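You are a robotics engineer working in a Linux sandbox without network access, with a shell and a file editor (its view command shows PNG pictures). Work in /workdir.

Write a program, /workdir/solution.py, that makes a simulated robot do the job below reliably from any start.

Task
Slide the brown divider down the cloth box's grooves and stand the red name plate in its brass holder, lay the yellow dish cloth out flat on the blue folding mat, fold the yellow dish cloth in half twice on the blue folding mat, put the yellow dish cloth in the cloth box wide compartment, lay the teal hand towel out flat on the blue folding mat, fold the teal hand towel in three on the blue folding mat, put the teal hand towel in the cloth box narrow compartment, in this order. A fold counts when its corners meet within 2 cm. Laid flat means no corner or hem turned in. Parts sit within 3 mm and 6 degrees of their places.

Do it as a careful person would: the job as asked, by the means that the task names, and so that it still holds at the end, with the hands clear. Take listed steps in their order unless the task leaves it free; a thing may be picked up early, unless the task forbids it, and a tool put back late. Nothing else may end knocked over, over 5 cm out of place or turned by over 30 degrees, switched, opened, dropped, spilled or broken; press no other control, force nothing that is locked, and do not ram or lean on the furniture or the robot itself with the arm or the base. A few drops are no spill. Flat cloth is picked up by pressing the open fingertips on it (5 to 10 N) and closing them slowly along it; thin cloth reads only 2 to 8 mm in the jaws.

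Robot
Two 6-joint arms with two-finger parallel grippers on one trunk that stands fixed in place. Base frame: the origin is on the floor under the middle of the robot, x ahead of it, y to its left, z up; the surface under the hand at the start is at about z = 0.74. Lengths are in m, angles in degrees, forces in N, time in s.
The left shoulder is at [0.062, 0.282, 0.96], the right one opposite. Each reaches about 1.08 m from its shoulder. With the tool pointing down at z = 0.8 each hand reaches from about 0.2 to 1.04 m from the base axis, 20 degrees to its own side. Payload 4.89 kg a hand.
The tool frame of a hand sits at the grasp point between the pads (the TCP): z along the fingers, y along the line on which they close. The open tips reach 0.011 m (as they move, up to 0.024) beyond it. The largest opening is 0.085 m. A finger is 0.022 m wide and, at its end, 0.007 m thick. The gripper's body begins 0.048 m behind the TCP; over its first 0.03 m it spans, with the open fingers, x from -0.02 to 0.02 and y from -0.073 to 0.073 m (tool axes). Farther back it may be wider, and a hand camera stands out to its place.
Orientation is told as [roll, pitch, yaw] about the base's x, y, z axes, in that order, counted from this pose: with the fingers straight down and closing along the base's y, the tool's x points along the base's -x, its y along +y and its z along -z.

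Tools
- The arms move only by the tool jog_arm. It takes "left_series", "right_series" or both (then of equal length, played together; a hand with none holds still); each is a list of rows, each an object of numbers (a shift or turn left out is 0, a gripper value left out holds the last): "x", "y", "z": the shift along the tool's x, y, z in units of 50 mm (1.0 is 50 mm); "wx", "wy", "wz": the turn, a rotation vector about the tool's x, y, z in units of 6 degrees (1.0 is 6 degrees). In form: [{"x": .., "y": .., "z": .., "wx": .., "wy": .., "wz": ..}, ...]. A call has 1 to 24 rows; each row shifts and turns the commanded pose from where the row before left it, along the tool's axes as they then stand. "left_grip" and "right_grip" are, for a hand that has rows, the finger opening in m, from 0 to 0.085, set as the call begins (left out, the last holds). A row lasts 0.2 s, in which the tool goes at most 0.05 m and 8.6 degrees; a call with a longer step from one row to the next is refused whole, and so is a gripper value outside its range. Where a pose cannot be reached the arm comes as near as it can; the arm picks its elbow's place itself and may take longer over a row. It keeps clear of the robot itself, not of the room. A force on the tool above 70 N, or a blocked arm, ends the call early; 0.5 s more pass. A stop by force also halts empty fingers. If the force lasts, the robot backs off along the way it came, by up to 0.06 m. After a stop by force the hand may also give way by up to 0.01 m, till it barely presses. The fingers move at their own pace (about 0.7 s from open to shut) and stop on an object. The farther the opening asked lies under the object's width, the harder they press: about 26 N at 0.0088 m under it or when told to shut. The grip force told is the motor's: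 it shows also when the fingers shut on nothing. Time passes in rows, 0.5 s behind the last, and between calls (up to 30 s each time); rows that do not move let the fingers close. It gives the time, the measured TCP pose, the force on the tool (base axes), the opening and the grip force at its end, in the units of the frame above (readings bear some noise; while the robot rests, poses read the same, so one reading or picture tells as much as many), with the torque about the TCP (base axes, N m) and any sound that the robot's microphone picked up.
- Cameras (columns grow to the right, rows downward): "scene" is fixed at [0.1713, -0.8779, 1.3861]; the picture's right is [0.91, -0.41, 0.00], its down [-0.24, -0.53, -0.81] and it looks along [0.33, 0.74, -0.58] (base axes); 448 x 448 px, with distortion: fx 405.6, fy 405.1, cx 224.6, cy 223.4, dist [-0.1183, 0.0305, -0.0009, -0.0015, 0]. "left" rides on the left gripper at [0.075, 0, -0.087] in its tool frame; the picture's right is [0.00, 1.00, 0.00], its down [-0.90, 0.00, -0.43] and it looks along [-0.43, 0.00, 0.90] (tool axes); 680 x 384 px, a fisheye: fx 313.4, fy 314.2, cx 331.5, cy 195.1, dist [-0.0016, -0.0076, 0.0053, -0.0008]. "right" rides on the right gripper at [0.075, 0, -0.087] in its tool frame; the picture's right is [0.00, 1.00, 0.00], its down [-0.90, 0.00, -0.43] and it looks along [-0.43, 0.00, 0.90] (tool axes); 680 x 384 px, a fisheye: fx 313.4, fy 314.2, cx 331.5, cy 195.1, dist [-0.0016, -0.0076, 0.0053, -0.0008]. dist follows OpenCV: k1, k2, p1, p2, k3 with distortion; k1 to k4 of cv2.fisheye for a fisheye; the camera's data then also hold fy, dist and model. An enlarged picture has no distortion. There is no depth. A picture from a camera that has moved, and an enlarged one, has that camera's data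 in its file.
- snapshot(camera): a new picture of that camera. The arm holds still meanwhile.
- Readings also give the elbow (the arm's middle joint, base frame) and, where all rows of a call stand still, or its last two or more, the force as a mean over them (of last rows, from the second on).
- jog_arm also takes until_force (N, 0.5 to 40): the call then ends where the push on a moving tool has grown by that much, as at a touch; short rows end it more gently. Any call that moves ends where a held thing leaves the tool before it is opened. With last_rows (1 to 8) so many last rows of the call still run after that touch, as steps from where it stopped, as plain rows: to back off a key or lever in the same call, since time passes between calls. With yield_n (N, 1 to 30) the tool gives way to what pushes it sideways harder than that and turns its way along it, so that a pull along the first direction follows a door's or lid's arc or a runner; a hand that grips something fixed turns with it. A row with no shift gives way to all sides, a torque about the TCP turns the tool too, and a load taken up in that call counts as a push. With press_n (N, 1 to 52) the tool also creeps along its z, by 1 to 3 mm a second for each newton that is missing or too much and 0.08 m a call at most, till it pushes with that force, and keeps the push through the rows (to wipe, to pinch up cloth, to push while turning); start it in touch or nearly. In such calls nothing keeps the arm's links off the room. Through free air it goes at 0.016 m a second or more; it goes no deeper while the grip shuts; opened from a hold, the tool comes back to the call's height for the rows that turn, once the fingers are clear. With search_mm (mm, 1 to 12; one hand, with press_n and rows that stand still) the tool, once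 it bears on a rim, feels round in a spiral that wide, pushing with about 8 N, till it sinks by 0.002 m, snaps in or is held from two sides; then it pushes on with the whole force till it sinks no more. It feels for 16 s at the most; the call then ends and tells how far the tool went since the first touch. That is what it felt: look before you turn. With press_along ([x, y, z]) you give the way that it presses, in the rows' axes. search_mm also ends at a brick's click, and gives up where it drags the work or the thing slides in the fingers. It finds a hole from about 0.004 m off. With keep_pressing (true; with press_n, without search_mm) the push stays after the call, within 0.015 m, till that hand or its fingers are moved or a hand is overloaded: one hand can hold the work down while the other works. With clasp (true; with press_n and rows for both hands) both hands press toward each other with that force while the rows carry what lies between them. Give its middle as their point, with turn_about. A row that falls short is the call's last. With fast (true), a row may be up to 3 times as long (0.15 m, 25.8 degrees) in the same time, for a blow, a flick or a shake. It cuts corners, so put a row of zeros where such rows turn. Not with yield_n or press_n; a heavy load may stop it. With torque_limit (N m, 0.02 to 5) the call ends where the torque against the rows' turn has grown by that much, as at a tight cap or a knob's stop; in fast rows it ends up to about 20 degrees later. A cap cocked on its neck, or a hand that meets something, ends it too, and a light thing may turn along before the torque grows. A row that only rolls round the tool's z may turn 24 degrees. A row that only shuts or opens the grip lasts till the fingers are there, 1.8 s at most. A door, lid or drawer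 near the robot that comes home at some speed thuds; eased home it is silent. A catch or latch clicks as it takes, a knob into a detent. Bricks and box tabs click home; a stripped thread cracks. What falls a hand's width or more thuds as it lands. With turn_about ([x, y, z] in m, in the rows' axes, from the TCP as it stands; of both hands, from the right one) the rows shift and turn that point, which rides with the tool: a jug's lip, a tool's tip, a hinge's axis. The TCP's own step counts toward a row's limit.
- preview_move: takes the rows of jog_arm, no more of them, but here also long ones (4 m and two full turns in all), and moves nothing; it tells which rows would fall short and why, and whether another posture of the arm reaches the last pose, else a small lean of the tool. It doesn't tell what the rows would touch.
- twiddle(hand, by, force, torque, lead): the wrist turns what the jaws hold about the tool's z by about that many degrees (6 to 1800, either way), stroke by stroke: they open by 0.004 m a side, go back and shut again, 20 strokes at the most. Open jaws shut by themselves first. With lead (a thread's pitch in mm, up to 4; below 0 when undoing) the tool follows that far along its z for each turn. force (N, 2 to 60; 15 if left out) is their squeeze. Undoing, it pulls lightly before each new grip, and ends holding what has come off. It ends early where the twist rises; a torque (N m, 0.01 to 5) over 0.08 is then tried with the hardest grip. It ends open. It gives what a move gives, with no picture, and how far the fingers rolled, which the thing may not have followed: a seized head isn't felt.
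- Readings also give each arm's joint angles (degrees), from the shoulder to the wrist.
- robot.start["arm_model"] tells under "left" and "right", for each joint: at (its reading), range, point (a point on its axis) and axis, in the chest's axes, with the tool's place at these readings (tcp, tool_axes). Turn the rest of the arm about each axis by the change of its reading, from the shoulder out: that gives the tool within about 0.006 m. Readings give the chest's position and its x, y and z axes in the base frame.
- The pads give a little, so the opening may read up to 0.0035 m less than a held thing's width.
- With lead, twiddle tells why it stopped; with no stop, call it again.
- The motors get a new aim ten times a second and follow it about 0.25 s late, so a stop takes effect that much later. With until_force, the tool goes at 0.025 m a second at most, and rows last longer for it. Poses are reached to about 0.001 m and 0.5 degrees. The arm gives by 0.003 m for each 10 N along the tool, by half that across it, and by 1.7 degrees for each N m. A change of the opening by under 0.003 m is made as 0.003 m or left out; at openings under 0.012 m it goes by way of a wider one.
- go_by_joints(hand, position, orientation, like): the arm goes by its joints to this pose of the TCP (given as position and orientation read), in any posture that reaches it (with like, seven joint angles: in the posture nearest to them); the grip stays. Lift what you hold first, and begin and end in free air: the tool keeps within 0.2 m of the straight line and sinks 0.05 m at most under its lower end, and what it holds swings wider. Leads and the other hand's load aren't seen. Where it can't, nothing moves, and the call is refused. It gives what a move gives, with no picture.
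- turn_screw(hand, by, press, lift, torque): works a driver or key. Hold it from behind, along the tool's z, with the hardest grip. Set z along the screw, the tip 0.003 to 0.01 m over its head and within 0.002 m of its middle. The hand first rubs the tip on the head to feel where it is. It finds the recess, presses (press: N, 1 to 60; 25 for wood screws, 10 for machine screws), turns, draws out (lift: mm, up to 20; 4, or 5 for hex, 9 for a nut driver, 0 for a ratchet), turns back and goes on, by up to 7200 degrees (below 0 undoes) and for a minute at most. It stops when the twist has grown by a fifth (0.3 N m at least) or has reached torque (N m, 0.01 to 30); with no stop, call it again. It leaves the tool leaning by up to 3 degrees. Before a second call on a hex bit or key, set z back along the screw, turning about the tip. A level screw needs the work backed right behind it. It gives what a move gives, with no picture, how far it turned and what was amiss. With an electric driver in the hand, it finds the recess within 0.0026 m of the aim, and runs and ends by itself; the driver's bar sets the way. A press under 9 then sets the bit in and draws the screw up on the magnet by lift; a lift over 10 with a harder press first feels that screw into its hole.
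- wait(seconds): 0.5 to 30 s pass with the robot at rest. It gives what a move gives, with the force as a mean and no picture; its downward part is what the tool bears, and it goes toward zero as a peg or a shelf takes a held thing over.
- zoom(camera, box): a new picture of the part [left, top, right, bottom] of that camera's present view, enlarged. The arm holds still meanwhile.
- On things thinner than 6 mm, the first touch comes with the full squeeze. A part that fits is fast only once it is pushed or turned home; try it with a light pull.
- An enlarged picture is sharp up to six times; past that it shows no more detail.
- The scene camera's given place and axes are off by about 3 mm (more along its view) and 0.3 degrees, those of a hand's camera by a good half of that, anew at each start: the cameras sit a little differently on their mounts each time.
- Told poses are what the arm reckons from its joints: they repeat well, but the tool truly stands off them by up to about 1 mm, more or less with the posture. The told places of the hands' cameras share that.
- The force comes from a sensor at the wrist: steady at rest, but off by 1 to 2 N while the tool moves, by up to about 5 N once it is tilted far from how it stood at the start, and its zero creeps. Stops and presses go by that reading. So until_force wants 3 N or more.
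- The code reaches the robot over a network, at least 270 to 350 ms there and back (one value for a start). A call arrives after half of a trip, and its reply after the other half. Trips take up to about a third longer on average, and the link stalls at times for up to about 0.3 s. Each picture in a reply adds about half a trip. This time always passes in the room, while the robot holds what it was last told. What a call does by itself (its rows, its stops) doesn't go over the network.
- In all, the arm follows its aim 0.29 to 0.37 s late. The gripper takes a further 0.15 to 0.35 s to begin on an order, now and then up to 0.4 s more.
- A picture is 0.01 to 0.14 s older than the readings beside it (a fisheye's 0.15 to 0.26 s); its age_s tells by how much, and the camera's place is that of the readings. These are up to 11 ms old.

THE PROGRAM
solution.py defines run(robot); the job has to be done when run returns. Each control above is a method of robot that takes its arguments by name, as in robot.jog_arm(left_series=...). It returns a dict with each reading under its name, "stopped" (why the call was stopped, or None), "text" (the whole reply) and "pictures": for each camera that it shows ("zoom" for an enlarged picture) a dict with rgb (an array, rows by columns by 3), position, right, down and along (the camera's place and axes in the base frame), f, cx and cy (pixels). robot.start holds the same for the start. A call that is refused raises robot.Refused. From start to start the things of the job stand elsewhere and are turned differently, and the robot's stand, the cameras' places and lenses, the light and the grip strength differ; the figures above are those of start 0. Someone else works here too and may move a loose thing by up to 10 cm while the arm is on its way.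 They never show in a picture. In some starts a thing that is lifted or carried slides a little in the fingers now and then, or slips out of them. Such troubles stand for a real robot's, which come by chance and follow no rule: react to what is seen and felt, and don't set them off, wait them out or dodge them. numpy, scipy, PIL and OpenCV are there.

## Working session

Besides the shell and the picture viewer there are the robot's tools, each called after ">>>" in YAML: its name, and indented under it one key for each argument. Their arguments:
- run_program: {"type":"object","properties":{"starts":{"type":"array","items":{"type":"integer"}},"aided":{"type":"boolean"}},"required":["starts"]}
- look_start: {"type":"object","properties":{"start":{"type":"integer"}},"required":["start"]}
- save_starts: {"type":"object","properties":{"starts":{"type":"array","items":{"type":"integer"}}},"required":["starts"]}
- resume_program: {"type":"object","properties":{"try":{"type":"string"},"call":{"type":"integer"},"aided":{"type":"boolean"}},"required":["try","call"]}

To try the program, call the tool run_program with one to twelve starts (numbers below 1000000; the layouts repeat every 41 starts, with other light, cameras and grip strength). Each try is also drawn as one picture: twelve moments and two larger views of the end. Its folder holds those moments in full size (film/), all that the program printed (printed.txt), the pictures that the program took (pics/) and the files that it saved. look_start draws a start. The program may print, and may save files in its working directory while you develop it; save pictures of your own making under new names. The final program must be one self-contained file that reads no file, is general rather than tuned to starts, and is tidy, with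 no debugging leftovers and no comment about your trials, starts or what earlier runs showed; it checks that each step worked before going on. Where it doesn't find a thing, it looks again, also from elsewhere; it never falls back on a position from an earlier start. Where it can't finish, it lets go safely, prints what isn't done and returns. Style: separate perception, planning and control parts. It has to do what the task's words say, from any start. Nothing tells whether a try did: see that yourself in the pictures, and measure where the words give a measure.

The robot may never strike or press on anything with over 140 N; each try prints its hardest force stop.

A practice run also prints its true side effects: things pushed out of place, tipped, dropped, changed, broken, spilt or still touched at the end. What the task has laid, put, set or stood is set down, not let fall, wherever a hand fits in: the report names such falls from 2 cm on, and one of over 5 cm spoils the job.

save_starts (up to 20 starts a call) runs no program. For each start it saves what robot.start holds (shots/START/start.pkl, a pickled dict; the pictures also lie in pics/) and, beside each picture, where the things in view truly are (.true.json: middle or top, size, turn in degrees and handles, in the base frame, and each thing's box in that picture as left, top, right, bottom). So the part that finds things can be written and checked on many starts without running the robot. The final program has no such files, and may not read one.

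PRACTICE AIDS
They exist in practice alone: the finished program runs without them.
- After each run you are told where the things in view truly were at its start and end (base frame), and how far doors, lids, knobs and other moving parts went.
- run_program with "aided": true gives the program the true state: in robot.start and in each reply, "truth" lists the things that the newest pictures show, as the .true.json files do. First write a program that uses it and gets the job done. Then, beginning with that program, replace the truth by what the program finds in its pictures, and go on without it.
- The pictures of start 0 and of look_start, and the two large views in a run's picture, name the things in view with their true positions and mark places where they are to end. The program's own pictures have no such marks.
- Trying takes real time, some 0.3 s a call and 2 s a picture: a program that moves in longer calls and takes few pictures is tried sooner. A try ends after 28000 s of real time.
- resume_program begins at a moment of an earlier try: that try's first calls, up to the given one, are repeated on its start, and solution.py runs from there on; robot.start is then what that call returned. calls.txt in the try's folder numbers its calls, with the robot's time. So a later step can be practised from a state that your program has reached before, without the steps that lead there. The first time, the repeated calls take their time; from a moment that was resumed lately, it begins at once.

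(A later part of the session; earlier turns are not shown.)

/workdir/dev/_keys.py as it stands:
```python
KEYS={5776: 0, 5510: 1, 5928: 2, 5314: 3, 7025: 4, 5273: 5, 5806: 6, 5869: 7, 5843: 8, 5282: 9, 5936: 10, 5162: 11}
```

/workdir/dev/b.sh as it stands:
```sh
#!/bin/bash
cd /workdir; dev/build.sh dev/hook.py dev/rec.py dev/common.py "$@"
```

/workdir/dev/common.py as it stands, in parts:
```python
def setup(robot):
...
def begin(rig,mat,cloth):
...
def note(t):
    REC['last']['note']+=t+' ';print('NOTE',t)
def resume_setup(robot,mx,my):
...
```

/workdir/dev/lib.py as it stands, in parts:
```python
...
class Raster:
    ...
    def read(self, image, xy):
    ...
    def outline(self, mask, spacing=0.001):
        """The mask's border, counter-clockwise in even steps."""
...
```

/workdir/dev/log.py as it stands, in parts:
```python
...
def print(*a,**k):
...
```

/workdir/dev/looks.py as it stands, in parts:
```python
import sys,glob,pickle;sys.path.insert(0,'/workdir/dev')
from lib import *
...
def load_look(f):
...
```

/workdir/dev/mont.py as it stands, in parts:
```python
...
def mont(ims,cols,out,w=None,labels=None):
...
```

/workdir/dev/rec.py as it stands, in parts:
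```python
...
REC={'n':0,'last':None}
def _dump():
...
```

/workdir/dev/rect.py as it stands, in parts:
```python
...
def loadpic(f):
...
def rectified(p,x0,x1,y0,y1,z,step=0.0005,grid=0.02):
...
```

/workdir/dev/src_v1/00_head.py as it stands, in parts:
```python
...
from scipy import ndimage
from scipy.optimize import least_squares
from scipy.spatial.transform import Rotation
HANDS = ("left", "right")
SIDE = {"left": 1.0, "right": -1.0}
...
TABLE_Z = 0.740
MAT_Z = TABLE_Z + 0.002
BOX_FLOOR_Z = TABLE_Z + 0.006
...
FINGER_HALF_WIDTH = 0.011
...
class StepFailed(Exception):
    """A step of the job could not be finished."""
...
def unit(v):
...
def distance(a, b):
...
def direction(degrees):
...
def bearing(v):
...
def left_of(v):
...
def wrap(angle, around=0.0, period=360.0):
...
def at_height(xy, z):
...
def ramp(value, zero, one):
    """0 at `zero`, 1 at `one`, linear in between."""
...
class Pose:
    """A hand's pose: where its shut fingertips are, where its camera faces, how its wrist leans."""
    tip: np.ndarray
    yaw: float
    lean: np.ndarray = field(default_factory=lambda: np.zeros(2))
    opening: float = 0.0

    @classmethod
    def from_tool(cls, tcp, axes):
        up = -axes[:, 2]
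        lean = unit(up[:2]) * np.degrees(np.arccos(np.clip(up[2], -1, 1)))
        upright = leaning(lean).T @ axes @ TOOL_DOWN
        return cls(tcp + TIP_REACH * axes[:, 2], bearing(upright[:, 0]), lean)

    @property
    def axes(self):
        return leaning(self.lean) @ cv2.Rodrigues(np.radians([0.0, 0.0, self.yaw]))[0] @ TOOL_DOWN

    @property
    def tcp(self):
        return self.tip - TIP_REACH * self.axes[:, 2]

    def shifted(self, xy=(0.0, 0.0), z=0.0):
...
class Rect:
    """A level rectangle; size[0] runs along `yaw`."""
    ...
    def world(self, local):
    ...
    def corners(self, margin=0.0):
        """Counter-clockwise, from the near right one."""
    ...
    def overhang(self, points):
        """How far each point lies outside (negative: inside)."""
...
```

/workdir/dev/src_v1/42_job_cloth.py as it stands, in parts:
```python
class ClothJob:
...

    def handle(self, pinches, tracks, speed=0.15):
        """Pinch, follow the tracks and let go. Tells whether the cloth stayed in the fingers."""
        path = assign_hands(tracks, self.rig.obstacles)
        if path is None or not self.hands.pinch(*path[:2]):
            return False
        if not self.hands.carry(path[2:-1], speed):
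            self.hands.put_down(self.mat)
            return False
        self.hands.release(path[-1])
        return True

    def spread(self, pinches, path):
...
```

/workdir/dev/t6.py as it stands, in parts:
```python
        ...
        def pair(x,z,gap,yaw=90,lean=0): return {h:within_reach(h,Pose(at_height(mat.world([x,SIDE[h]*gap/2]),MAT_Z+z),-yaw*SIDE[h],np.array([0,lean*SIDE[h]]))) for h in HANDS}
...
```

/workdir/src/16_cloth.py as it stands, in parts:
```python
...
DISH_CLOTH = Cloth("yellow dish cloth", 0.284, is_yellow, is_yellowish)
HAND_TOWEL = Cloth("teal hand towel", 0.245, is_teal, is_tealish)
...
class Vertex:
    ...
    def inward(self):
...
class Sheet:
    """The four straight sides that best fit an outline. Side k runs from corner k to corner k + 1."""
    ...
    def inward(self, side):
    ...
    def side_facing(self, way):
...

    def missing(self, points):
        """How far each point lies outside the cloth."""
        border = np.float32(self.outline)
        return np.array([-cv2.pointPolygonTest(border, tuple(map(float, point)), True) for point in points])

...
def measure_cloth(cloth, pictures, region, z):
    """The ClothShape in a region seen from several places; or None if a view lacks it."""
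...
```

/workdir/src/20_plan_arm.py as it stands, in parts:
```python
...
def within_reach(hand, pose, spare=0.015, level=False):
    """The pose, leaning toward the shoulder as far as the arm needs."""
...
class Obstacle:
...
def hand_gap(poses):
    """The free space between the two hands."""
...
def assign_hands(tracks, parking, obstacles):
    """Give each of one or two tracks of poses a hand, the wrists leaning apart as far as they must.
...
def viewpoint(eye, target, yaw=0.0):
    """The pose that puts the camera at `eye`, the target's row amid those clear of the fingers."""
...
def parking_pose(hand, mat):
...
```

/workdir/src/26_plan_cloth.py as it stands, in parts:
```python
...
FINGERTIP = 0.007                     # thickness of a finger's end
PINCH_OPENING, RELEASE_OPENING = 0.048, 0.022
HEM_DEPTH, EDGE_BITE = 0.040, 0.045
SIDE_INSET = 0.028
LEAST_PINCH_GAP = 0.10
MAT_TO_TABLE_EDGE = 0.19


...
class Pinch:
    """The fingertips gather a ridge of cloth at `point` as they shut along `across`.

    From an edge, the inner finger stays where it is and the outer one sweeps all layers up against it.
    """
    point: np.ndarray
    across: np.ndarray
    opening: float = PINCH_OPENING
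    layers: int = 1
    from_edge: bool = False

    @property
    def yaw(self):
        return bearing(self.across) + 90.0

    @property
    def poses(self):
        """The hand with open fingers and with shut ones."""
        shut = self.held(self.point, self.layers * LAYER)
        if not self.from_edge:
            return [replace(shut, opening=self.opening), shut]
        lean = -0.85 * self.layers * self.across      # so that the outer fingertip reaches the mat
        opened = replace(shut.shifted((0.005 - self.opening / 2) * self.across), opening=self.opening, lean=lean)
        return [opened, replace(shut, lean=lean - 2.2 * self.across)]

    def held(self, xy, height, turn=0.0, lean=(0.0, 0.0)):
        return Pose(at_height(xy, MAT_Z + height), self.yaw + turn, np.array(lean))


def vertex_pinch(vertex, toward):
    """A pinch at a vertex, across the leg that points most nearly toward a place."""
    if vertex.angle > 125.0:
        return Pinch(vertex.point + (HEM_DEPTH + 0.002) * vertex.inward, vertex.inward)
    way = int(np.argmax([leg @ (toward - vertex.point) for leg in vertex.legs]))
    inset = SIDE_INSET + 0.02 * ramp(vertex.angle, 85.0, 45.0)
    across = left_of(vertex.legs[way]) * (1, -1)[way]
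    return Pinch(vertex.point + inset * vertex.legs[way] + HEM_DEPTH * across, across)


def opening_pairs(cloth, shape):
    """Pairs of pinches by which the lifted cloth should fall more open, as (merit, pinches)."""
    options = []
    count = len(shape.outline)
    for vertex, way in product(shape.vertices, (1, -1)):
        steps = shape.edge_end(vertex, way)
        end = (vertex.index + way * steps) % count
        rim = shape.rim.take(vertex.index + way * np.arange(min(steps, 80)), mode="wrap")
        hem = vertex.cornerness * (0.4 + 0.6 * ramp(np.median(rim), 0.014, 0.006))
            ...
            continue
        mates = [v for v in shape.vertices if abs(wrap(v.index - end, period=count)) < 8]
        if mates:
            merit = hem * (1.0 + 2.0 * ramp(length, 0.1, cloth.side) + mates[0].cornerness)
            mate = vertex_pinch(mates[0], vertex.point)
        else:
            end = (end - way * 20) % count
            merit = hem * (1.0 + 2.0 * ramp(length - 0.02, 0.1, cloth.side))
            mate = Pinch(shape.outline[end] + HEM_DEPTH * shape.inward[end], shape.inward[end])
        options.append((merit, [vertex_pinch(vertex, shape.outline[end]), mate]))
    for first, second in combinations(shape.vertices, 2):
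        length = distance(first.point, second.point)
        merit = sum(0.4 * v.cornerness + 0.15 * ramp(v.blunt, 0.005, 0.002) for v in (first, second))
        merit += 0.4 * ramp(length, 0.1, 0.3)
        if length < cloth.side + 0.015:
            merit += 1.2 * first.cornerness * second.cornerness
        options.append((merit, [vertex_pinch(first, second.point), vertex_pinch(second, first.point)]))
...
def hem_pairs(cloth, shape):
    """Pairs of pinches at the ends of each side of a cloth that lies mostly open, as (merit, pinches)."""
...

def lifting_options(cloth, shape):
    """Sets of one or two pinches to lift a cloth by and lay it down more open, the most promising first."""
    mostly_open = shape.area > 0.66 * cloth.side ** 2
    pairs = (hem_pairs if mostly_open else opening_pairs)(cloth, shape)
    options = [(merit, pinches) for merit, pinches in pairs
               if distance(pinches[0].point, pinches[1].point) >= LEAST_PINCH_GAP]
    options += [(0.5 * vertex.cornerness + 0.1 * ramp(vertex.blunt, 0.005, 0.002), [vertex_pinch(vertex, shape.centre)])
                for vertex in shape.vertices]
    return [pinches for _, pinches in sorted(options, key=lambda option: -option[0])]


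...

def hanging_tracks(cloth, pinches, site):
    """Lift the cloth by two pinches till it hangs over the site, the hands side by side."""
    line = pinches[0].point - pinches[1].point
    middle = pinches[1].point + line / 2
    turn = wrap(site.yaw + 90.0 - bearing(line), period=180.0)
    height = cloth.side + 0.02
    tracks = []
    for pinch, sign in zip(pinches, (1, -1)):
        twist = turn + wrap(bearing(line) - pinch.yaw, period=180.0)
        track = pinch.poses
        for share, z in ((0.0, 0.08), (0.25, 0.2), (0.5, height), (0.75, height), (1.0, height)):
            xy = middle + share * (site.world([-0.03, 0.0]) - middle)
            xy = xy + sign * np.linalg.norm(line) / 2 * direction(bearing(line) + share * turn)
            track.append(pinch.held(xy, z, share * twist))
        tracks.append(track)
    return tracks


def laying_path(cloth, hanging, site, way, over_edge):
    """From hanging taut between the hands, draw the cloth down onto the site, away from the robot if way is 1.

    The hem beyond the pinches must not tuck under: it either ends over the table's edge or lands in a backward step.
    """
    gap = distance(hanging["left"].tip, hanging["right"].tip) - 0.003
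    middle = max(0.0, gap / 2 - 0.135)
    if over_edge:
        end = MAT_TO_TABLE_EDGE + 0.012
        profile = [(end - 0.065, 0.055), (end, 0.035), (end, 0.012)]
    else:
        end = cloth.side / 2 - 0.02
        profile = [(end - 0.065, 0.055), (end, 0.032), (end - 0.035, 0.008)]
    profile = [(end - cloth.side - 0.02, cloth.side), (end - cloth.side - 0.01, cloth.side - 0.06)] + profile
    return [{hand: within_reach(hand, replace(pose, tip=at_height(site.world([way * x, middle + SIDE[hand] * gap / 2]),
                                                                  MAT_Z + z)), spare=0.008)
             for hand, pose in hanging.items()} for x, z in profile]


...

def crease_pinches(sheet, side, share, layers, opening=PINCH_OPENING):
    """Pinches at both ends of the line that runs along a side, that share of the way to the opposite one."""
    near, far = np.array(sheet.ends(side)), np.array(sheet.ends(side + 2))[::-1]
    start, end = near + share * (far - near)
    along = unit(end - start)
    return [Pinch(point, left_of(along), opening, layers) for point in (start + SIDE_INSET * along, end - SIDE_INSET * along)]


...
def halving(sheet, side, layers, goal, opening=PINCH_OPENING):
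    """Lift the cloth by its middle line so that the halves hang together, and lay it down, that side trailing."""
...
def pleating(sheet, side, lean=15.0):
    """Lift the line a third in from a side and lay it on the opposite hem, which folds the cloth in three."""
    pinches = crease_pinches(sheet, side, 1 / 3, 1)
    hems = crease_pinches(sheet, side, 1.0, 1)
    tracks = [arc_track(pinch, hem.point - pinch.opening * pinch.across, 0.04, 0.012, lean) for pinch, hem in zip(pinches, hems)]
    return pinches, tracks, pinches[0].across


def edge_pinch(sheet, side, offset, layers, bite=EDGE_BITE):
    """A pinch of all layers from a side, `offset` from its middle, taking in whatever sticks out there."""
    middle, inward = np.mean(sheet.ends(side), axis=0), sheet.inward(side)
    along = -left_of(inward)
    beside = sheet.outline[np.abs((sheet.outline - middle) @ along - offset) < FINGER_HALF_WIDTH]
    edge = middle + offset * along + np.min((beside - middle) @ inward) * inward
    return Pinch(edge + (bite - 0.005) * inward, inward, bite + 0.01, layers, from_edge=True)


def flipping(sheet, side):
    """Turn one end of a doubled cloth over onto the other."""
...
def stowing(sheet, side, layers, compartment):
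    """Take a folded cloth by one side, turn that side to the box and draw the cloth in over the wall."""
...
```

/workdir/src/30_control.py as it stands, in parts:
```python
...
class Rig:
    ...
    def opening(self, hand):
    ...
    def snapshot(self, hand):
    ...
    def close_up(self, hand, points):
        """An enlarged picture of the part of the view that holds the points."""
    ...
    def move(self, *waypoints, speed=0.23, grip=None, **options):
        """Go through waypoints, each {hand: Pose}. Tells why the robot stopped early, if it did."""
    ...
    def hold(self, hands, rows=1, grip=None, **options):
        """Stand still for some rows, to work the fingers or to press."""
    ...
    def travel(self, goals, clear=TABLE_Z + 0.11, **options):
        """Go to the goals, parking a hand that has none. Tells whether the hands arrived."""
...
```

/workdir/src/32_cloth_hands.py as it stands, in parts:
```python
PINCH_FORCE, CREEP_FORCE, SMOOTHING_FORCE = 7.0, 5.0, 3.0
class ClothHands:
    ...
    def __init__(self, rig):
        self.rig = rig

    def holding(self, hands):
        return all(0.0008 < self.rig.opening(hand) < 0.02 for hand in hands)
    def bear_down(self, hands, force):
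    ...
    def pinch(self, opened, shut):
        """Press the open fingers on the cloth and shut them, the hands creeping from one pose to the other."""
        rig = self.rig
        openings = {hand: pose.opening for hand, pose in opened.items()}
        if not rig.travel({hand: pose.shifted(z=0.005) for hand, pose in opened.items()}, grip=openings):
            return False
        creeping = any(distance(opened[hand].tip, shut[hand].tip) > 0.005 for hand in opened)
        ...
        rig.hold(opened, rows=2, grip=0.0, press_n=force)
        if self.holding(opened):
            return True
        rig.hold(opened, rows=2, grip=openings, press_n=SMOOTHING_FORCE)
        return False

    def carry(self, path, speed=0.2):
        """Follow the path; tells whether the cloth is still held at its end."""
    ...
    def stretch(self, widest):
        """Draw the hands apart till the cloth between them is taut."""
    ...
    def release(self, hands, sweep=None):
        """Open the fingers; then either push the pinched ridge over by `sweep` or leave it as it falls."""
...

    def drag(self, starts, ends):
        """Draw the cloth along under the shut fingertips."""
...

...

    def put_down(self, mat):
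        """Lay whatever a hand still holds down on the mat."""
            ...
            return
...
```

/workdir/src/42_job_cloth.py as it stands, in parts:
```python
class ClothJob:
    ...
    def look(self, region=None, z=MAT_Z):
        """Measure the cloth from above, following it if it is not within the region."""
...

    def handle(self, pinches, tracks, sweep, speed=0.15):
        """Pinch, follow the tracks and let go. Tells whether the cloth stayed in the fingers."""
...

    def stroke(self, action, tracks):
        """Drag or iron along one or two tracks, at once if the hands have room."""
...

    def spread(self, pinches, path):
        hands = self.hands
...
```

View /tmp/m.png

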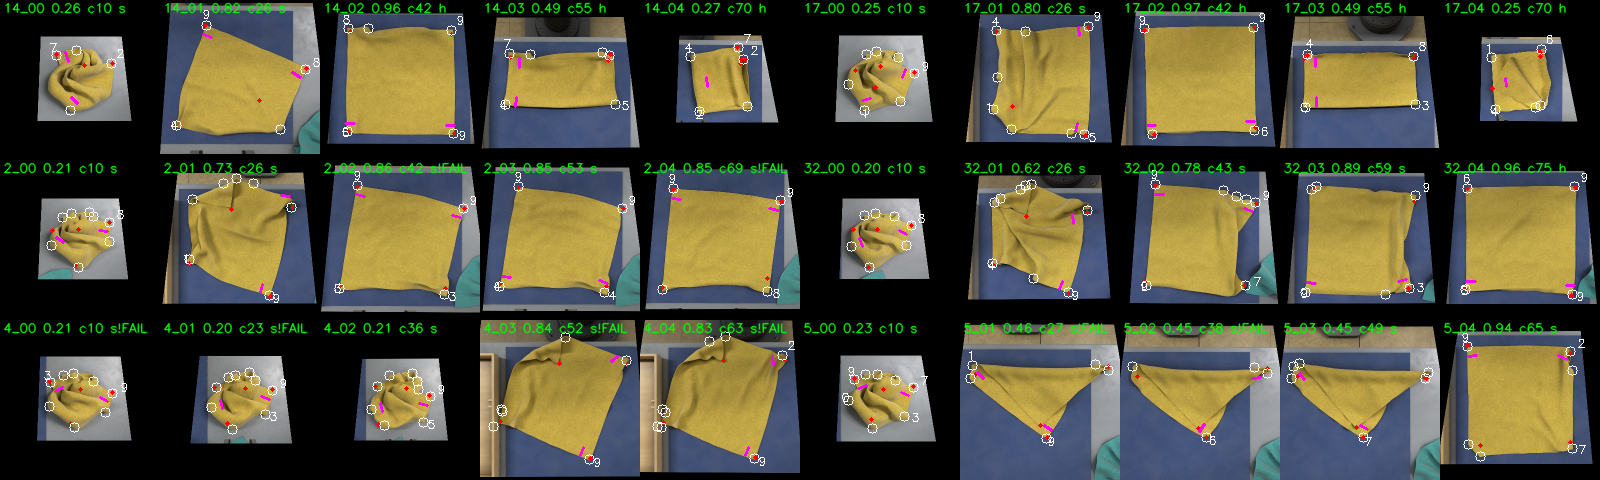

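```bash
cd /workdir && python3 dev/jl.py runs/030_start10/log.txt 12 19 | cut -c1-180; ls runs/030_start10/film | head -5 | tr '\n' ' '; python3 - <<'P'
import sys,glob,cv2;sys.path.insert(0,'dev')
from rect import *
fs=sorted(glob.glob('runs/030_start10/film/*.png'))[:3]
ims=[cv2.resize(cv2.imread(f),None,fx=400/cv2.imread(f).shape[0],fy=400/cv2.imread(f).shape[0]) for f in fs[1:3]]
f=sorted(glob.glob('runs/030_start10/pics/*zoom.png'))[0]
ims.append(rectified(loadpic(f),0.48,0.68,0.08,0.28,0.745,grid=0))
mont(ims,3,'/tmp/m.png')
P
```

```text
#13 r15 t18.6 left=0.048  | l 536 226 748.3 y-89 F-1,-0,-0 o48.3 g0 | r 420 -429 1000.6 y0 F-0,-0,0 o85.3 g0 
#14 r5 t20.6 press=7.0  | l 536 226 738.8 y-89 F-2,0,8 o49.0 g1 
#15 r2 t26.7 left=0.0 press=7.0  | l 536 226 741.8 y-89 F-5,0,18 o2.7 g4 
#16 r22 t32.0   | l 600 -256 750.9 y-89 F-1,1,0 o2.7 g4 
#17 r1 t33.8 left=0.048  | l 600 -257 750.1 y-89 F-0,-0,-0 o47.9 g0 
ACT handle 1 True
#18 r15 t38.0   | l 419 171 1000.3 y0 F0,-0,-0 o47.9 g0 | r 672 -130 1159.3 y0 F-1,-1,-0 o85.3 g0 
00_0s.png 01_11s.png 02_32s.png 03_48s.png 04_72s.png 
```

View /tmp/m.png

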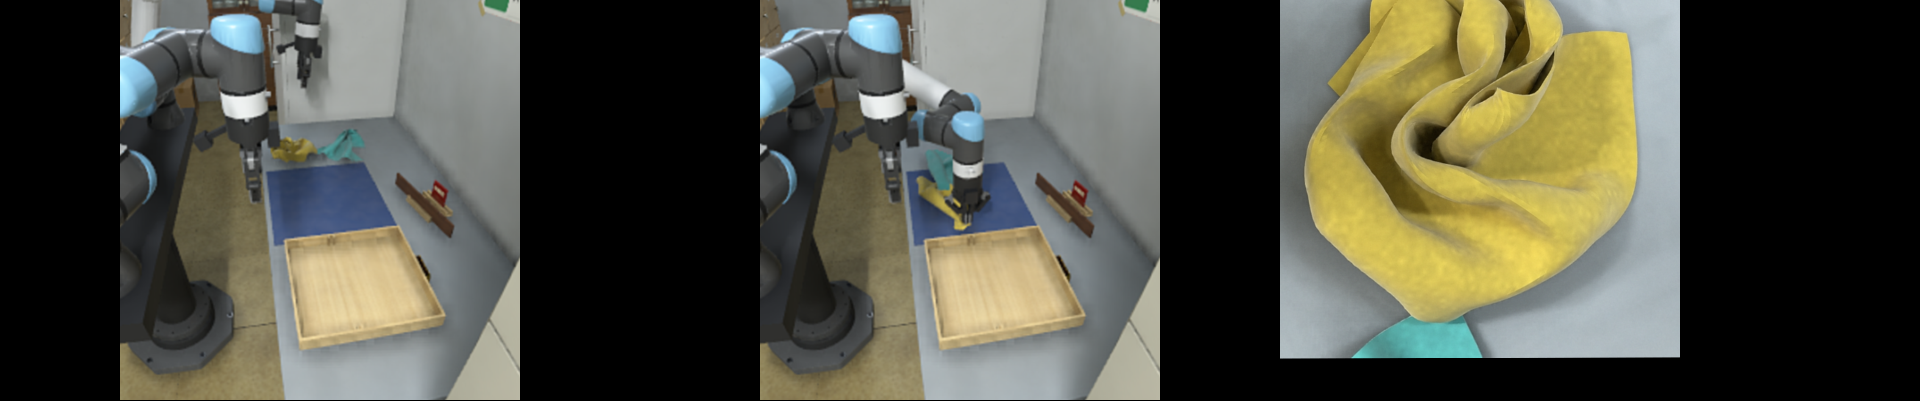

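```bash
cd /workdir && python3 - <<'P'
s=open('src/26_plan_cloth.py').read()
s=s.replace("HEM_DEPTH, EDGE_BITE = 0.040, 0.045","CORNER_BITE, EDGE_BITE = 0.035, 0.042")
s=s.replace('''    @property
    def yaw(self):
        return bearing(self.across) + 90.0
''','''    @classmethod
    def at_edge(cls, edge, inward, bite=CORNER_BITE, layers=1):
        return cls(edge + (bite - 0.005) * inward, inward, bite + 0.008, layers, from_edge=True)

    @property
    def yaw(self):
        return bearing(self.across) + 90.0
''')
a=s.index("def vertex_pinch(");b=s.index("def opening_pairs(")
s=s[:a]+'''def vertex_pinch(vertex, toward):
    """A pinch at a vertex, across the leg that points most nearly toward a place."""
    if not 68.0 < vertex.angle < 125.0:
        return Pinch.at_edge(vertex.point, vertex.inward)
    way = int(np.argmax([leg @ (toward - vertex.point) for leg in vertex.legs]))
    inset = FINGER_HALF_WIDTH + 0.005 + 0.01 * ramp(vertex.angle, 88.0, 68.0)
    return Pinch.at_edge(vertex.point + inset * vertex.legs[way], left_of(vertex.legs[way]) * (1, -1)[way])


'''+s[b:]
s=s.replace("Pinch(shape.outline[end] + HEM_DEPTH * shape.inward[end], shape.inward[end])","Pinch.at_edge(shape.outline[end], shape.inward[end])")
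s=s.replace("    return Pinch(edge + (bite - 0.005) * inward, inward, bite + 0.01, layers, from_edge=True)","    return Pinch.at_edge(edge, inward, bite, layers)")
a=s.index("def lifting_options(");b=s.index("def hanging_tracks(")
s=s[:a]+'''def triangle_pairs(cloth, shape):
    """For a cloth folded along a diagonal: an end of the fold, and the upper of the two corners opposite it."""
    first, second = max(combinations(shape.vertices, 2), key=lambda pair: distance(pair[0].point, pair[1].point))
    if distance(first.point, second.point) < 1.1 * cloth.side:
        return []
    options = []
    for apex, end in product(shape.vertices, (first, second)):
        if min(distance(apex.point, first.point), distance(apex.point, second.point)) > 0.6 * cloth.side:
            upper = Pinch(apex.point + (PINCH_OPENING / 2 + 0.016) * apex.inward, apex.inward, layers=2)
            options.append((4.5 * apex.cornerness, [upper, vertex_pinch(end, apex.point)]))
    return options


def lifting_options(cloth, shape, one_handed):
    """Sets of one or two pinches to lift a cloth by and lay it down more open, the most promising first."""
    if shape.area > 0.66 * cloth.side ** 2:
        pairs = hem_pairs(cloth, shape)
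    else:
        pairs = opening_pairs(cloth, shape) + triangle_pairs(cloth, shape)
    options = [(merit, pinches) for merit, pinches in pairs
               if distance(pinches[0].point, pinches[1].point) >= LEAST_PINCH_GAP and not one_handed]
    options += [(0.5 * vertex.cornerness + 0.1 * ramp(vertex.blunt, 0.005, 0.002), [Pinch.at_edge(vertex.point, vertex.inward)])
                for vertex in shape.vertices]
    return [pinches for _, pinches in sorted(options, key=lambda option: -option[0])]


def dragging_track(cloth, pinch, site):
    """Let the cloth hang from one pinch, then draw it across the site with its hollow side up."""
    turn = wrap(site.yaw - 90.0 - bearing(pinch.across), period=180.0)
    way = direction(bearing(pinch.across) + turn)
    places = [(-0.19, 1.27 * cloth.side), (-0.19, 1.1 * cloth.side), (0.08, 0.03), (0.11, 0.005)]
    return (pinch.poses + [pinch.held(pinch.point, 0.18)]
            + [pinch.held(site.world([-0.03, 0.0]) + along * way, height, turn) for along, height in places]), way


'''+s[b:]
a=s.index("def laying_path(");b=s.index("def crease_pinches(")
s=s[:a]+'''def laying_path(cloth, hanging, site, way):
    """From hanging taut between the hands, draw the cloth down onto the site, away from the robot if way is 1."""
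    gap = distance(hanging["left"].tip, hanging["right"].tip) - 0.003
    middle = max(0.0, gap / 2 - 0.135)
    end = cloth.side / 2 - CORNER_BITE
    profile = [(end - cloth.side - 0.015, cloth.side), (end - cloth.side - 0.005, cloth.side - 0.05), (end - 0.03, 0.022), (end, 0.005)]
    return [{hand: within_reach(hand, replace(pose, tip=at_height(site.world([way * x, middle + SIDE[hand] * gap / 2]),
                                                                  MAT_Z + z)), spare=0.008)
             for hand, pose in hanging.items()} for x, z in profile]


def scoop_track(pose, hem, way, flap, z=MAT_Z):
    """A fingertip takes the hem of a flap that lies turned back on the cloth, and lifts it over its crease."""
    profile = [(0.0, 0.004), (0.5, 0.004 + 0.45 * flap), (1.1, 0.004 + 0.5 * flap), (1.7, 0.003)]
    return [replace(pose, tip=at_height(hem + share * flap * way, z + height)) for share, height in profile]


def stroke_track(start, end, z):
    """Shut fingertips go from start to end at one height, their broad side ahead."""
    yaw = bearing(end - start) + 90.0
    return [Pose(at_height(point, z), yaw) for point in (start, end)]


def smoothing_tracks(cloth, shape):
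    """Strokes that turn out the corners and the hems of a nearly flat cloth, the worst first."""
    square = Sheet(shape.outline).full_square(cloth.side)
    border = np.concatenate([np.linspace(start, end, 6)[:-1] for start, end in zip(square, np.roll(square, -1, axis=0))])
    strokes = []
    for count, point in enumerate(border):
        index = np.linalg.norm(shape.outline - point, axis=1).argmin()
        crease, corner = shape.outline[index], count % 5 == 0
        flap = distance(point, crease)
        if flap < 0.006 or (crease - point) @ shape.inward[index] < 0.0:
            continue
        way = unit(point - crease)
        if corner:
            crease = crease + left_of(way) * np.clip(left_of(way) @ (square.mean(axis=0) - crease) / 14, -0.01, 0.01)
        flap = max(flap, 0.016)
        hem = crease - (flap + FINGERTIP) * way
        start = Pose(at_height(hem - 0.008 * way, MAT_Z + 0.004), bearing(way) + 90.0)
        strokes.append((flap + corner, [start] + scoop_track(start, hem, way, flap + 0.005)))
    return [track for _, track in sorted(strokes, key=lambda stroke: -stroke[0])]


'''+s[b:]
s=s.replace("hem.point - pinch.opening * pinch.across, 0.04","hem.point - 0.008 * pinch.across - pinch.opening / 2 * pinch.across, 0.04")
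s=s.replace("MAT_TO_TABLE_EDGE = 0.19\n","")
s+='''

def stowing_crosswise(sheet, side, offsets, compartment):
    """Take a folded strip by a long side, lift it over the wall and lay it down in the compartment."""
    pinches = [edge_pinch(sheet, side, offset, 3, CORNER_BITE) for offset in offsets]
    middle = np.mean([pinch.point for pinch in pinches], axis=0)
    turn = wrap(compartment.yaw - bearing(pinches[0].across), period=180.0)
    way = -direction(bearing(pinches[0].across) + turn)
    end = (sheet.lengths[side - 1] + sheet.lengths[(side + 1) % 4]) / 4 - CORNER_BITE + 0.005
    places = ((end - 0.03, 0.115), (end - 0.03, 0.065), (end + 0.012, 0.024), (end + 0.004, 0.012))
    return pinches, [pinch.poses + [pinch.held(pinch.point + 0.02 * pinch.across, 0.115)]
                     + [pinch.held(compartment.centre + offset * left_of(way) + x * way, z, turn) for x, z in places]
                     for pinch, offset in zip(pinches, offsets)], way
'''
open('src/26_plan_cloth.py','w').write(s)

s=open('src/16_cloth.py').read()
s=s.replace('''    def missing(self, points):''','''    def full_square(self, side):
        """The corners of the square of that size which holds the outline and runs along most of it."""
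        def misfit(square):
            outside = square.overhang(self.outline[::4])
            return np.mean(np.log1p((outside / 0.0015) ** 2) + outside.clip(0) / 0.001)

        squares = [Rect(self.corners[k] + side / 2 * np.sign((self.centre - self.corners[k]) @ axes.T) @ axes,
                        np.array([side, side]), bearing(axes[0]))
                   for k in range(4) for axes in (np.array([self.inward(j), left_of(self.inward(j))]) for j in (k - 1, k))]
        best = min(squares, key=misfit)
        x, y, yaw = minimize(lambda p: misfit(Rect(best.centre + p[:2] / 200, best.size, best.yaw + p[2])), np.zeros(3),
                             method="Powell").x
        return Rect(best.centre + np.array([x, y]) / 200, best.size, best.yaw + yaw).corners()

    def missing(self, points):''')
open('src/16_cloth.py','w').write(s)
s=open('src/00_head.py').read()
s=s.replace("import least_squares","import least_squares, minimize")
open('src/00_head.py','w').write(s)

s=open('src/32_cloth_hands.py').read()
s=s.replace('''        if self.holding(opened):
            return True
        rig.hold(opened, rows=2, grip=openings, press_n=SMOOTHING_FORCE)
        return False
''','''        empty = [hand for hand in opened if not self.holding([hand])]
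        if len(empty) == 1 and len(opened) == 2 and creeping and self.second_try:
            hand = empty[0]
            note("RETRY")
            deeper = unit((shut[hand].tip - opened[hand].tip)[:2])
            pose = replace(shut[hand].shifted(0.006 * deeper, 0.008), lean=shut[hand].lean - (shut[hand].lean @ deeper) * deeper)
            rig.move({hand: pose})
            rig.hold(empty, grip=PINCH_OPENING)
            self.bear_down(empty, PINCH_FORCE)
            rig.hold(empty, rows=2, grip=0.0, press_n=PINCH_FORCE)
        if self.holding(opened):
            return True
        rig.hold(opened, rows=2, grip=openings, press_n=SMOOTHING_FORCE)
        return False
''').replace("        self.rig = rig\n","        self.rig = rig\n        self.second_try = True\n")
a=s.index("    def drag(");b=s.index("    def put_down(")
s=s[:a]+'''    def turn_out(self, hands, way, z=MAT_Z):
        """Let go of a hem that was laid down curled back, turn it out and press it flat."""
        rig = self.rig
        rig.hold(hands, grip={hand: rig.opening(hand) + RELEASE_OPENING for hand in hands})
        tracks = [scoop_track(pose, pose.tip[:2] + RELEASE_OPENING / 2 * way, way, 0.02, z) for pose in map(rig.pose, hands)]
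        rig.move(*(dict(zip(hands, poses)) for poses in zip(*tracks)), speed=0.04)
        self.bear_down(hands, SMOOTHING_FORCE)

    def iron(self, starts, *path):
        """Push over what stands in the way of the shut fingertips, and press it flat at the path's end."""
        rig = self.rig
        if rig.travel(starts, clear=TABLE_Z + 0.06, grip=0.0):
            rig.move(*path, speed=0.04)
            self.bear_down(starts, SMOOTHING_FORCE)

'''+s[b:]
open('src/32_cloth_hands.py','w').write(s)

s=open('src/42_job_cloth.py').read()
a=s.index("    def handle(");b=s.index("    def stroke(")
s=s[:a]+'''    def handle(self, pinches, tracks, speed=0.15):
        """Pinch and follow the tracks. Tells the hands that hold the cloth at the end; none if it got away."""
        path = assign_hands(tracks, self.rig.parking, self.rig.obstacles)
        if path is None or not self.hands.pinch(*path[:2]):
            return []
        if not self.hands.carry(path[2:], speed):
            self.hands.put_down(self.mat)
            return []
        return list(path[0])

'''+s[b:]
a=s.index("    def spread(")
s=s[:a]+'''    def spread(self, pinches, tracks):
        """Hang the cloth between both hands and lay it down turned over, so that the pinched hem ends on top."""
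        hands = self.hands
        if not self.handle([], tracks, 0.2):
            return False
        line = pinches[0].point - pinches[1].point
        way = np.sign(line[1]) * np.copysign(1.0, -left_of(line) @ sum(pinch.across for pinch in pinches))
        if hands.stretch(1.41 * self.cloth.side):
            laying = laying_path(self.cloth, {hand: self.rig.pose(hand) for hand in HANDS}, self.site, way)
            if hands.carry(laying[:1]) and hands.carry(laying[1:], 0.17):
                hands.turn_out(HANDS, way * self.site.axes[0])
                return True
        hands.put_down(self.mat)
        return False

    def lift_and_lay(self, tried, one_handed):
        """Lift the cloth by the most promising pinches not yet tried, and lay it down again."""
        for pinches in lifting_options(self.cloth, self.shape, one_handed):
            if any(len(old) == len(pinches) and all(min(distance(p.point, q.point) for q in old) < 0.015 for p in pinches)
                   for old in tried):
                continue
            track, way = dragging_track(self.cloth, pinches[0], self.site)
            tracks = [track] if len(pinches) == 1 else hanging_tracks(self.cloth, pinches, self.site)
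            if not assign_hands(tracks, self.rig.parking, self.rig.obstacles):
                continue
            if len(pinches) == 2:
                return [] if self.spread(pinches, tracks) else tried + [pinches]
            holders = self.handle(pinches, tracks, 0.2)
            if holders:
                self.hands.turn_out(holders, way)
            return [] if holders else tried + [pinches]
        raise StepFailed(f"the {self.cloth.name} offers no edge to take it by")

    def lies_flat(self):
        return (self.shape.area > 0.96 * self.cloth.side ** 2 and not smoothing_tracks(self.cloth, self.shape)
                and self.mat.overhang(self.shape.outline).max() < 0.0)

    def smooth(self):
        tracks = smoothing_tracks(self.cloth, self.shape)
        if self.shape.area > 0.88 * self.cloth.side ** 2 and 0 < len(tracks) <= 9:
            note("smooth%d" % len(tracks))
            REC['last']['pinches'] += [(t[0].tip[:2], direction(t[0].yaw)) for t in tracks]; _dump()
            for track in tracks:
                self.stroke(self.hands.iron, [track])
            self.look()

    def flatten(self):
        tried, areas = [], [0.0, 0.0]
        for _ in range(5):
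            if self.lies_flat():
                return
            areas.append(self.shape.area / self.cloth.side ** 2)
            stuck = areas[-1] < 0.55 and max(areas[-2:]) < areas[-3] + 0.03
            if stuck:
                areas = [0.0, 0.0]
            tried = self.lift_and_lay(tried, stuck)
            self.look()
            self.smooth()
        if not self.lies_flat():
            raise StepFailed(f"the {self.cloth.name} does not lie flat")
'''
open('src/42_job_cloth.py','w').write(s)
s=open('dev/common.py').read()
s=s.replace("print('NOTE',t)","print('NOTE',t);_dump()")
open('dev/common.py','w').write(s)
P
cat > dev/t17.py <<'P'
def collect(rig,mat,box):
    out={'cal':[],'mat':(mat.centre,mat.size,mat.yaw)}
    def rec(p,h): return dict(p.data,truth=rig.readings.get('truth'),tcp=rig.pose(h).tcp,axes=rig.pose(h).axes,hand=h,cast=rig.cast[h])
    for x,z,yaws in ((-0.06,0.95,(-90,0,90)),(-0.12,0.84,(90,0,-90))):
        for yaw in yaws:
            rig.move({h:Pose(at_height(mat.world([x,0.17*SIDE[h]]),z),float(yaw)) for h in HANDS})
            out['cal']+=[rec(rig.snapshot(h),h) for h in HANDS]
    def shot(name,eye,target,pts,yaw=0.0):
        rig.travel({'right':within_reach('right',viewpoint(np.array(eye),np.array(target),yaw))})
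        out[name]=rec(rig.close_up('right',pts),'right')
    t=at_height(box.centre,0.776)
    shot('box',t+[-0.06,0,0.47],t-[0.01,0,0],at_height(box.corners(0.03),0.776))
    t=at_height(box.world([0.1635,0]),0.776)
    shot('holder',t+[-0.02,0,0.2],t,at_height(Rect(t[:2],np.array([.06,.1]),0.0).corners(),0.776))
    t=at_height(mat.world([0.26,-0.07]),0.78)
    shot('rest',t+[-0.17,0,0.27],t,at_height(Rect(t[:2],np.array([.26,.48]),0.0).corners(),0.77))
    pickle.dump(out,open('rigid.pkl','wb'))
@guarded
def run(robot):
    rig,mat,box=setup(robot)
    collect(rig,mat,box)
    key=KEYS.get(round(robot.start['left_position'][0]*1e4),0)
    cloth=DISH_CLOTH if key%2==0 else HAND_TOWEL
    J=begin(rig,mat,cloth);H=J.hands
    try: J.flatten()
    except StepFailed as e: print('FAILED',e)
    if J.shape.area<0.9*cloth.side**2: return
    H.second_try=False
    near=lambda: J.look(Rect(J.site.centre,np.array([.3,.3]),0.0).corners(0.02))
    if cloth is DISH_CLOTH:
        sheet=Sheet(J.shape.outline);note('fold1')
        p,t,w=halving(sheet,sheet.side_facing([0,1]),1,J.site);hs=J.handle(p,t);hs and H.release(hs,0.03*w);near()
        sheet=Sheet(J.shape.outline);note('fold2')
        p,t,w=flipping(sheet,sheet.side_facing([-1,0]));hs=J.handle(p,t,0.1);hs and H.turn_out(hs,w,MAT_Z+0.007);near()
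        comp=Rect(box.world([0.06,0]),np.array([.179,.284]),0.0)
        sheet=Sheet(J.shape.outline);note('stow')
        p,t,w=stowing(sheet,sheet.side_facing([-1,0]),4,comp)
    else:
        sheet=Sheet(J.shape.outline);note('pleat')
        p,t,w=pleating(sheet,sheet.side_facing([1,0]));hs=J.handle(p,t,0.1);hs and H.release(hs,0.035*w);near()
        comp=Rect(box.world([-0.0935,0]),np.array([.113,.284]),0.0)
        sheet=Sheet(J.shape.outline);note('stow')
        p,t,w=stowing_crosswise(sheet,sheet.side_facing([1,0]),(0.0,) if key%4==1 else (-0.08,0.08),comp)
    hs=J.handle(p,t,0.1);hs and rig.hold(hs,grip=0.035)
    J.look(comp.corners(0.02),BOX_FLOOR_Z);note('dab')
    J.stroke(H.iron,[stroke_track(tr[-1].tip[:2]+0.005*w,tr[-1].tip[:2]+0.006*w,BOX_FLOOR_Z+0.008) for tr in t])
    J.look(comp.corners(0.02),BOX_FLOOR_Z)
P
dev/b.sh dev/_keys.py dev/t17.py; python3 - <<'P'
import sys,glob;sys.path.insert(0,'/workdir/dev')
from looks import *
import time
# dry-run the planners on recorded looks
for f,m in [('runs/020_start17/look_02.pkl',[.67,-.13]),('runs/020_start5/look_01.pkl',[.67,.02]),('runs/020_start5/look_04.pkl',[.67,.02]),('runs/030_start0/look_00.pkl',[.52,-.03]),('runs/030_start3/look_00.pkl',[.62,-.13]),('runs/030_start5/look_00.pkl',[.67,.02]),('runs/030_start15/look_00.pkl',[.67,.02]),('runs/030_start2/look_00.pkl',[.67,-.08])]:
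    r=load_look(f);sh=measure_cloth(r['cl'],r['P'],r['frame'],MAT_Z);mat=Rect(np.array(m),np.array([.35,.37]),0.0);site=replace(mat,centre=mat.world([0,-.018]))
    park={h:parking_pose(h,mat) for h in HANDS};t=time.time()
    n=len(smoothing_tracks(r['cl'],sh));res=[]
    for p in lifting_options(r['cl'],sh,False)[:6]:
        tr=[dragging_track(r['cl'],p[0],site)[0]] if len(p)==1 else hanging_tracks(r['cl'],p,site)
        res.append((len(p),p[0].from_edge,bool(assign_hands(tr,park,[]))))
    print(f,n,res,round(time.time()-t,1))
def sheet(c,s):
    r=Rect(np.array(c),np.array(s),0.0).corners()
    return Sheet(np.concatenate([np.linspace(r[k],r[(k+1)%4],200) for k in range(4)]))
for m in ([.67,-.13],[.67,.07],[.52,.07],[.52,-.13]):
    mat=Rect(np.array(m),np.array([.35,.37]),0.0);site=replace(mat,centre=mat.world([0,-.018]));park={h:parking_pose(h,mat) for h in HANDS}
    box=Rect(mat.world([0.0075,-0.35]),np.array([.312,.296]),0.0)
    obs=[Obstacle(Rect(box.world(c),np.array(z),0.0),t) for c,z,t in (((0,.145),(.312,.006),.776),((0,-.145),(.312,.006),.776),((.153,0),(.006,.296),.776),((-.153,0),(.006,.296),.776),((-.0335,0),(.006,.28),.791),((.1635,0),(.006,.06),.816))]
    s=sheet(site.centre-[.082,0],[.082,.245])
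    for o in ((0.0,),(-.08,.08),(-.1,.1)):
        p=assign_hands(stowing_crosswise(s,s.side_facing([1,0]),o,Rect(box.world([-0.0935,0]),np.array([.113,.284]),0.0))[1],park,obs)
        print(m,o,p and [(h[0],round(q.yaw),q.lean.round().tolist(),p[-1][h].lean.round().tolist(),p[-1][h].tip.round(3).tolist()) for h,q in p[0].items()])
    print([round(hand_gap({h:Pose(at_height(mat.world([x,0.17*SIDE[h]]),z),float(y)) for h in HANDS}),3) for x,z in ((-.06,.95),(-.12,.84)) for y in (-90,0,90)])
P
```

```text
built
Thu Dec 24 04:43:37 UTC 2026
runs/020_start17/look_02.pkl 6 [(2, True, True), (2, True, True), (2, True, False), (2, True, True), (1, True, True), (1, True, True)] 0.2
runs/020_start5/look_01.pkl 14 [(2, False, True), (2, False, True), (2, True, True), (2, True, True), (2, True, True), (2, True, True)] 0.3
runs/020_start5/look_04.pkl 7 [(2, True, True), (2, True, True), (2, True, True), (2, True, True), (1, True, True), (1, True, True)] 0.1
runs/030_start0/look_00.pkl 17 [(2, True, True), (2, True, True), (1, True, True), (2, True, True), (2, True, True), (2, True, True)] 0.3
runs/030_start3/look_00.pkl 17 [(2, True, True), (2, True, True), (2, True, True), (2, True, True), (2, True, True), (2, True, True)] 0.3
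runs/030_start5/look_00.pkl 17 [(2, True, False), (2, True, False), (2, True, False), (2, True, False), (2, True, False), (2, True, False)] 0.8
runs/030_start15/look_00.pkl 18 [(2, True, False), (2, True, False), (2, True, True), (1, True, True), (1, True, True), (1, True, True)] 0.5
runs/030_start2/look_00.pkl 17 [(2, True, True), (1, True, True), (1, True, True), (1, True, True), (1, True, True), (1, True, True)] 0.2
[0.67, -0.13] (0.0,) [('r', 90, [3.0, -0.0], [0.0, 0.0], [0.599, -0.48, 0.754])]
[0.67, -0.13] (-0.08, 0.08) [('r', 90, [3.0, -0.0], [0.0, 0.0], [0.599, -0.56, 0.754]), ('l', -90, [3.0, 0.0], [-8.0, 13.0], [0.599, -0.4, 0.754])]
[0.67, -0.13] (-0.1, 0.1) [('r', 90, [3.0, -0.0], [0.0, 0.0], [0.599, -0.58, 0.754]), ('l', -90, [3.0, 0.0], [-6.0, 9.0], [0.599, -0.38, 0.754])]
[np.float64(0.188), np.float64(0.21), np.float64(0.188), np.float64(0.188), np.float64(0.21), np.float64(0.188)]
[0.67, 0.07] (0.0,) [('r', 90, [3.0, -0.0], [0.0, 0.0], [0.599, -0.28, 0.754])]
[0.67, 0.07] (-0.08, 0.08) [('r', 90, [3.0, -0.0], [0.0, 0.0], [0.599, -0.36, 0.754]), ('l', -90, [3.0, 0.0], [0.0, 0.0], [0.599, -0.2, 0.754])]
[0.67, 0.07] (-0.1, 0.1) [('r', 90, [3.0, -0.0], [0.0, 0.0], [0.599, -0.38, 0.754]), ('l', -90, [3.0, 0.0], [0.0, 0.0], [0.599, -0.18, 0.754])]
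[np.float64(0.188), np.float64(0.21), np.float64(0.188), np.float64(0.188), np.float64(0.21), np.float64(0.188)]
[0.52, 0.07] (0.0,) [('r', 90, [3.0, -0.0], [0.0, 0.0], [0.449, -0.28, 0.754])]
[0.52, 0.07] (-0.08, 0.08) [('r', 90, [3.0, -0.0], [0.0, 0.0], [0.449, -0.36, 0.754]), ('l', -90, [3.0, 0.0], [0.0, 0.0], [0.449, -0.2, 0.754])]
[0.52, 0.07] (-0.1, 0.1) [('r', 90, [3.0, -0.0], [0.0, 0.0], [0.449, -0.38, 0.754]), ('l', -90, [3.0, 0.0], [0.0, 0.0], [0.449, -0.18, 0.754])]
[np.float64(0.188), np.float64(0.21), np.float64(0.188), np.float64(0.188), np.float64(0.21), np.float64(0.188)]
[0.52, -0.13] (0.0,) [('r', 90, [3.0, -0.0], [0.0, 0.0], [0.449, -0.48, 0.754])]
[0.52, -0.13] (-0.08, 0.08) [('r', 90, [3.0, -6.0], [-0.0, -6.0], [0.449, -0.56, 0.754]), ('l', -90, [3.0, 6.0], [0.0, 6.0], [0.449, -0.4, 0.754])]
[0.52, -0.13] (-0.1, 0.1) [('r', 90, [3.0, -0.0], [0.0, 0.0], [0.449, -0.58, 0.754]), ('l', -90, [3.0, 0.0], [0.0, 0.0], [0.449, -0.38, 0.754])]
[np.float64(0.188), np.float64(0.21), np.float64(0.188), np.float64(0.188), np.float64(0.21), np.float64(0.188)]
```

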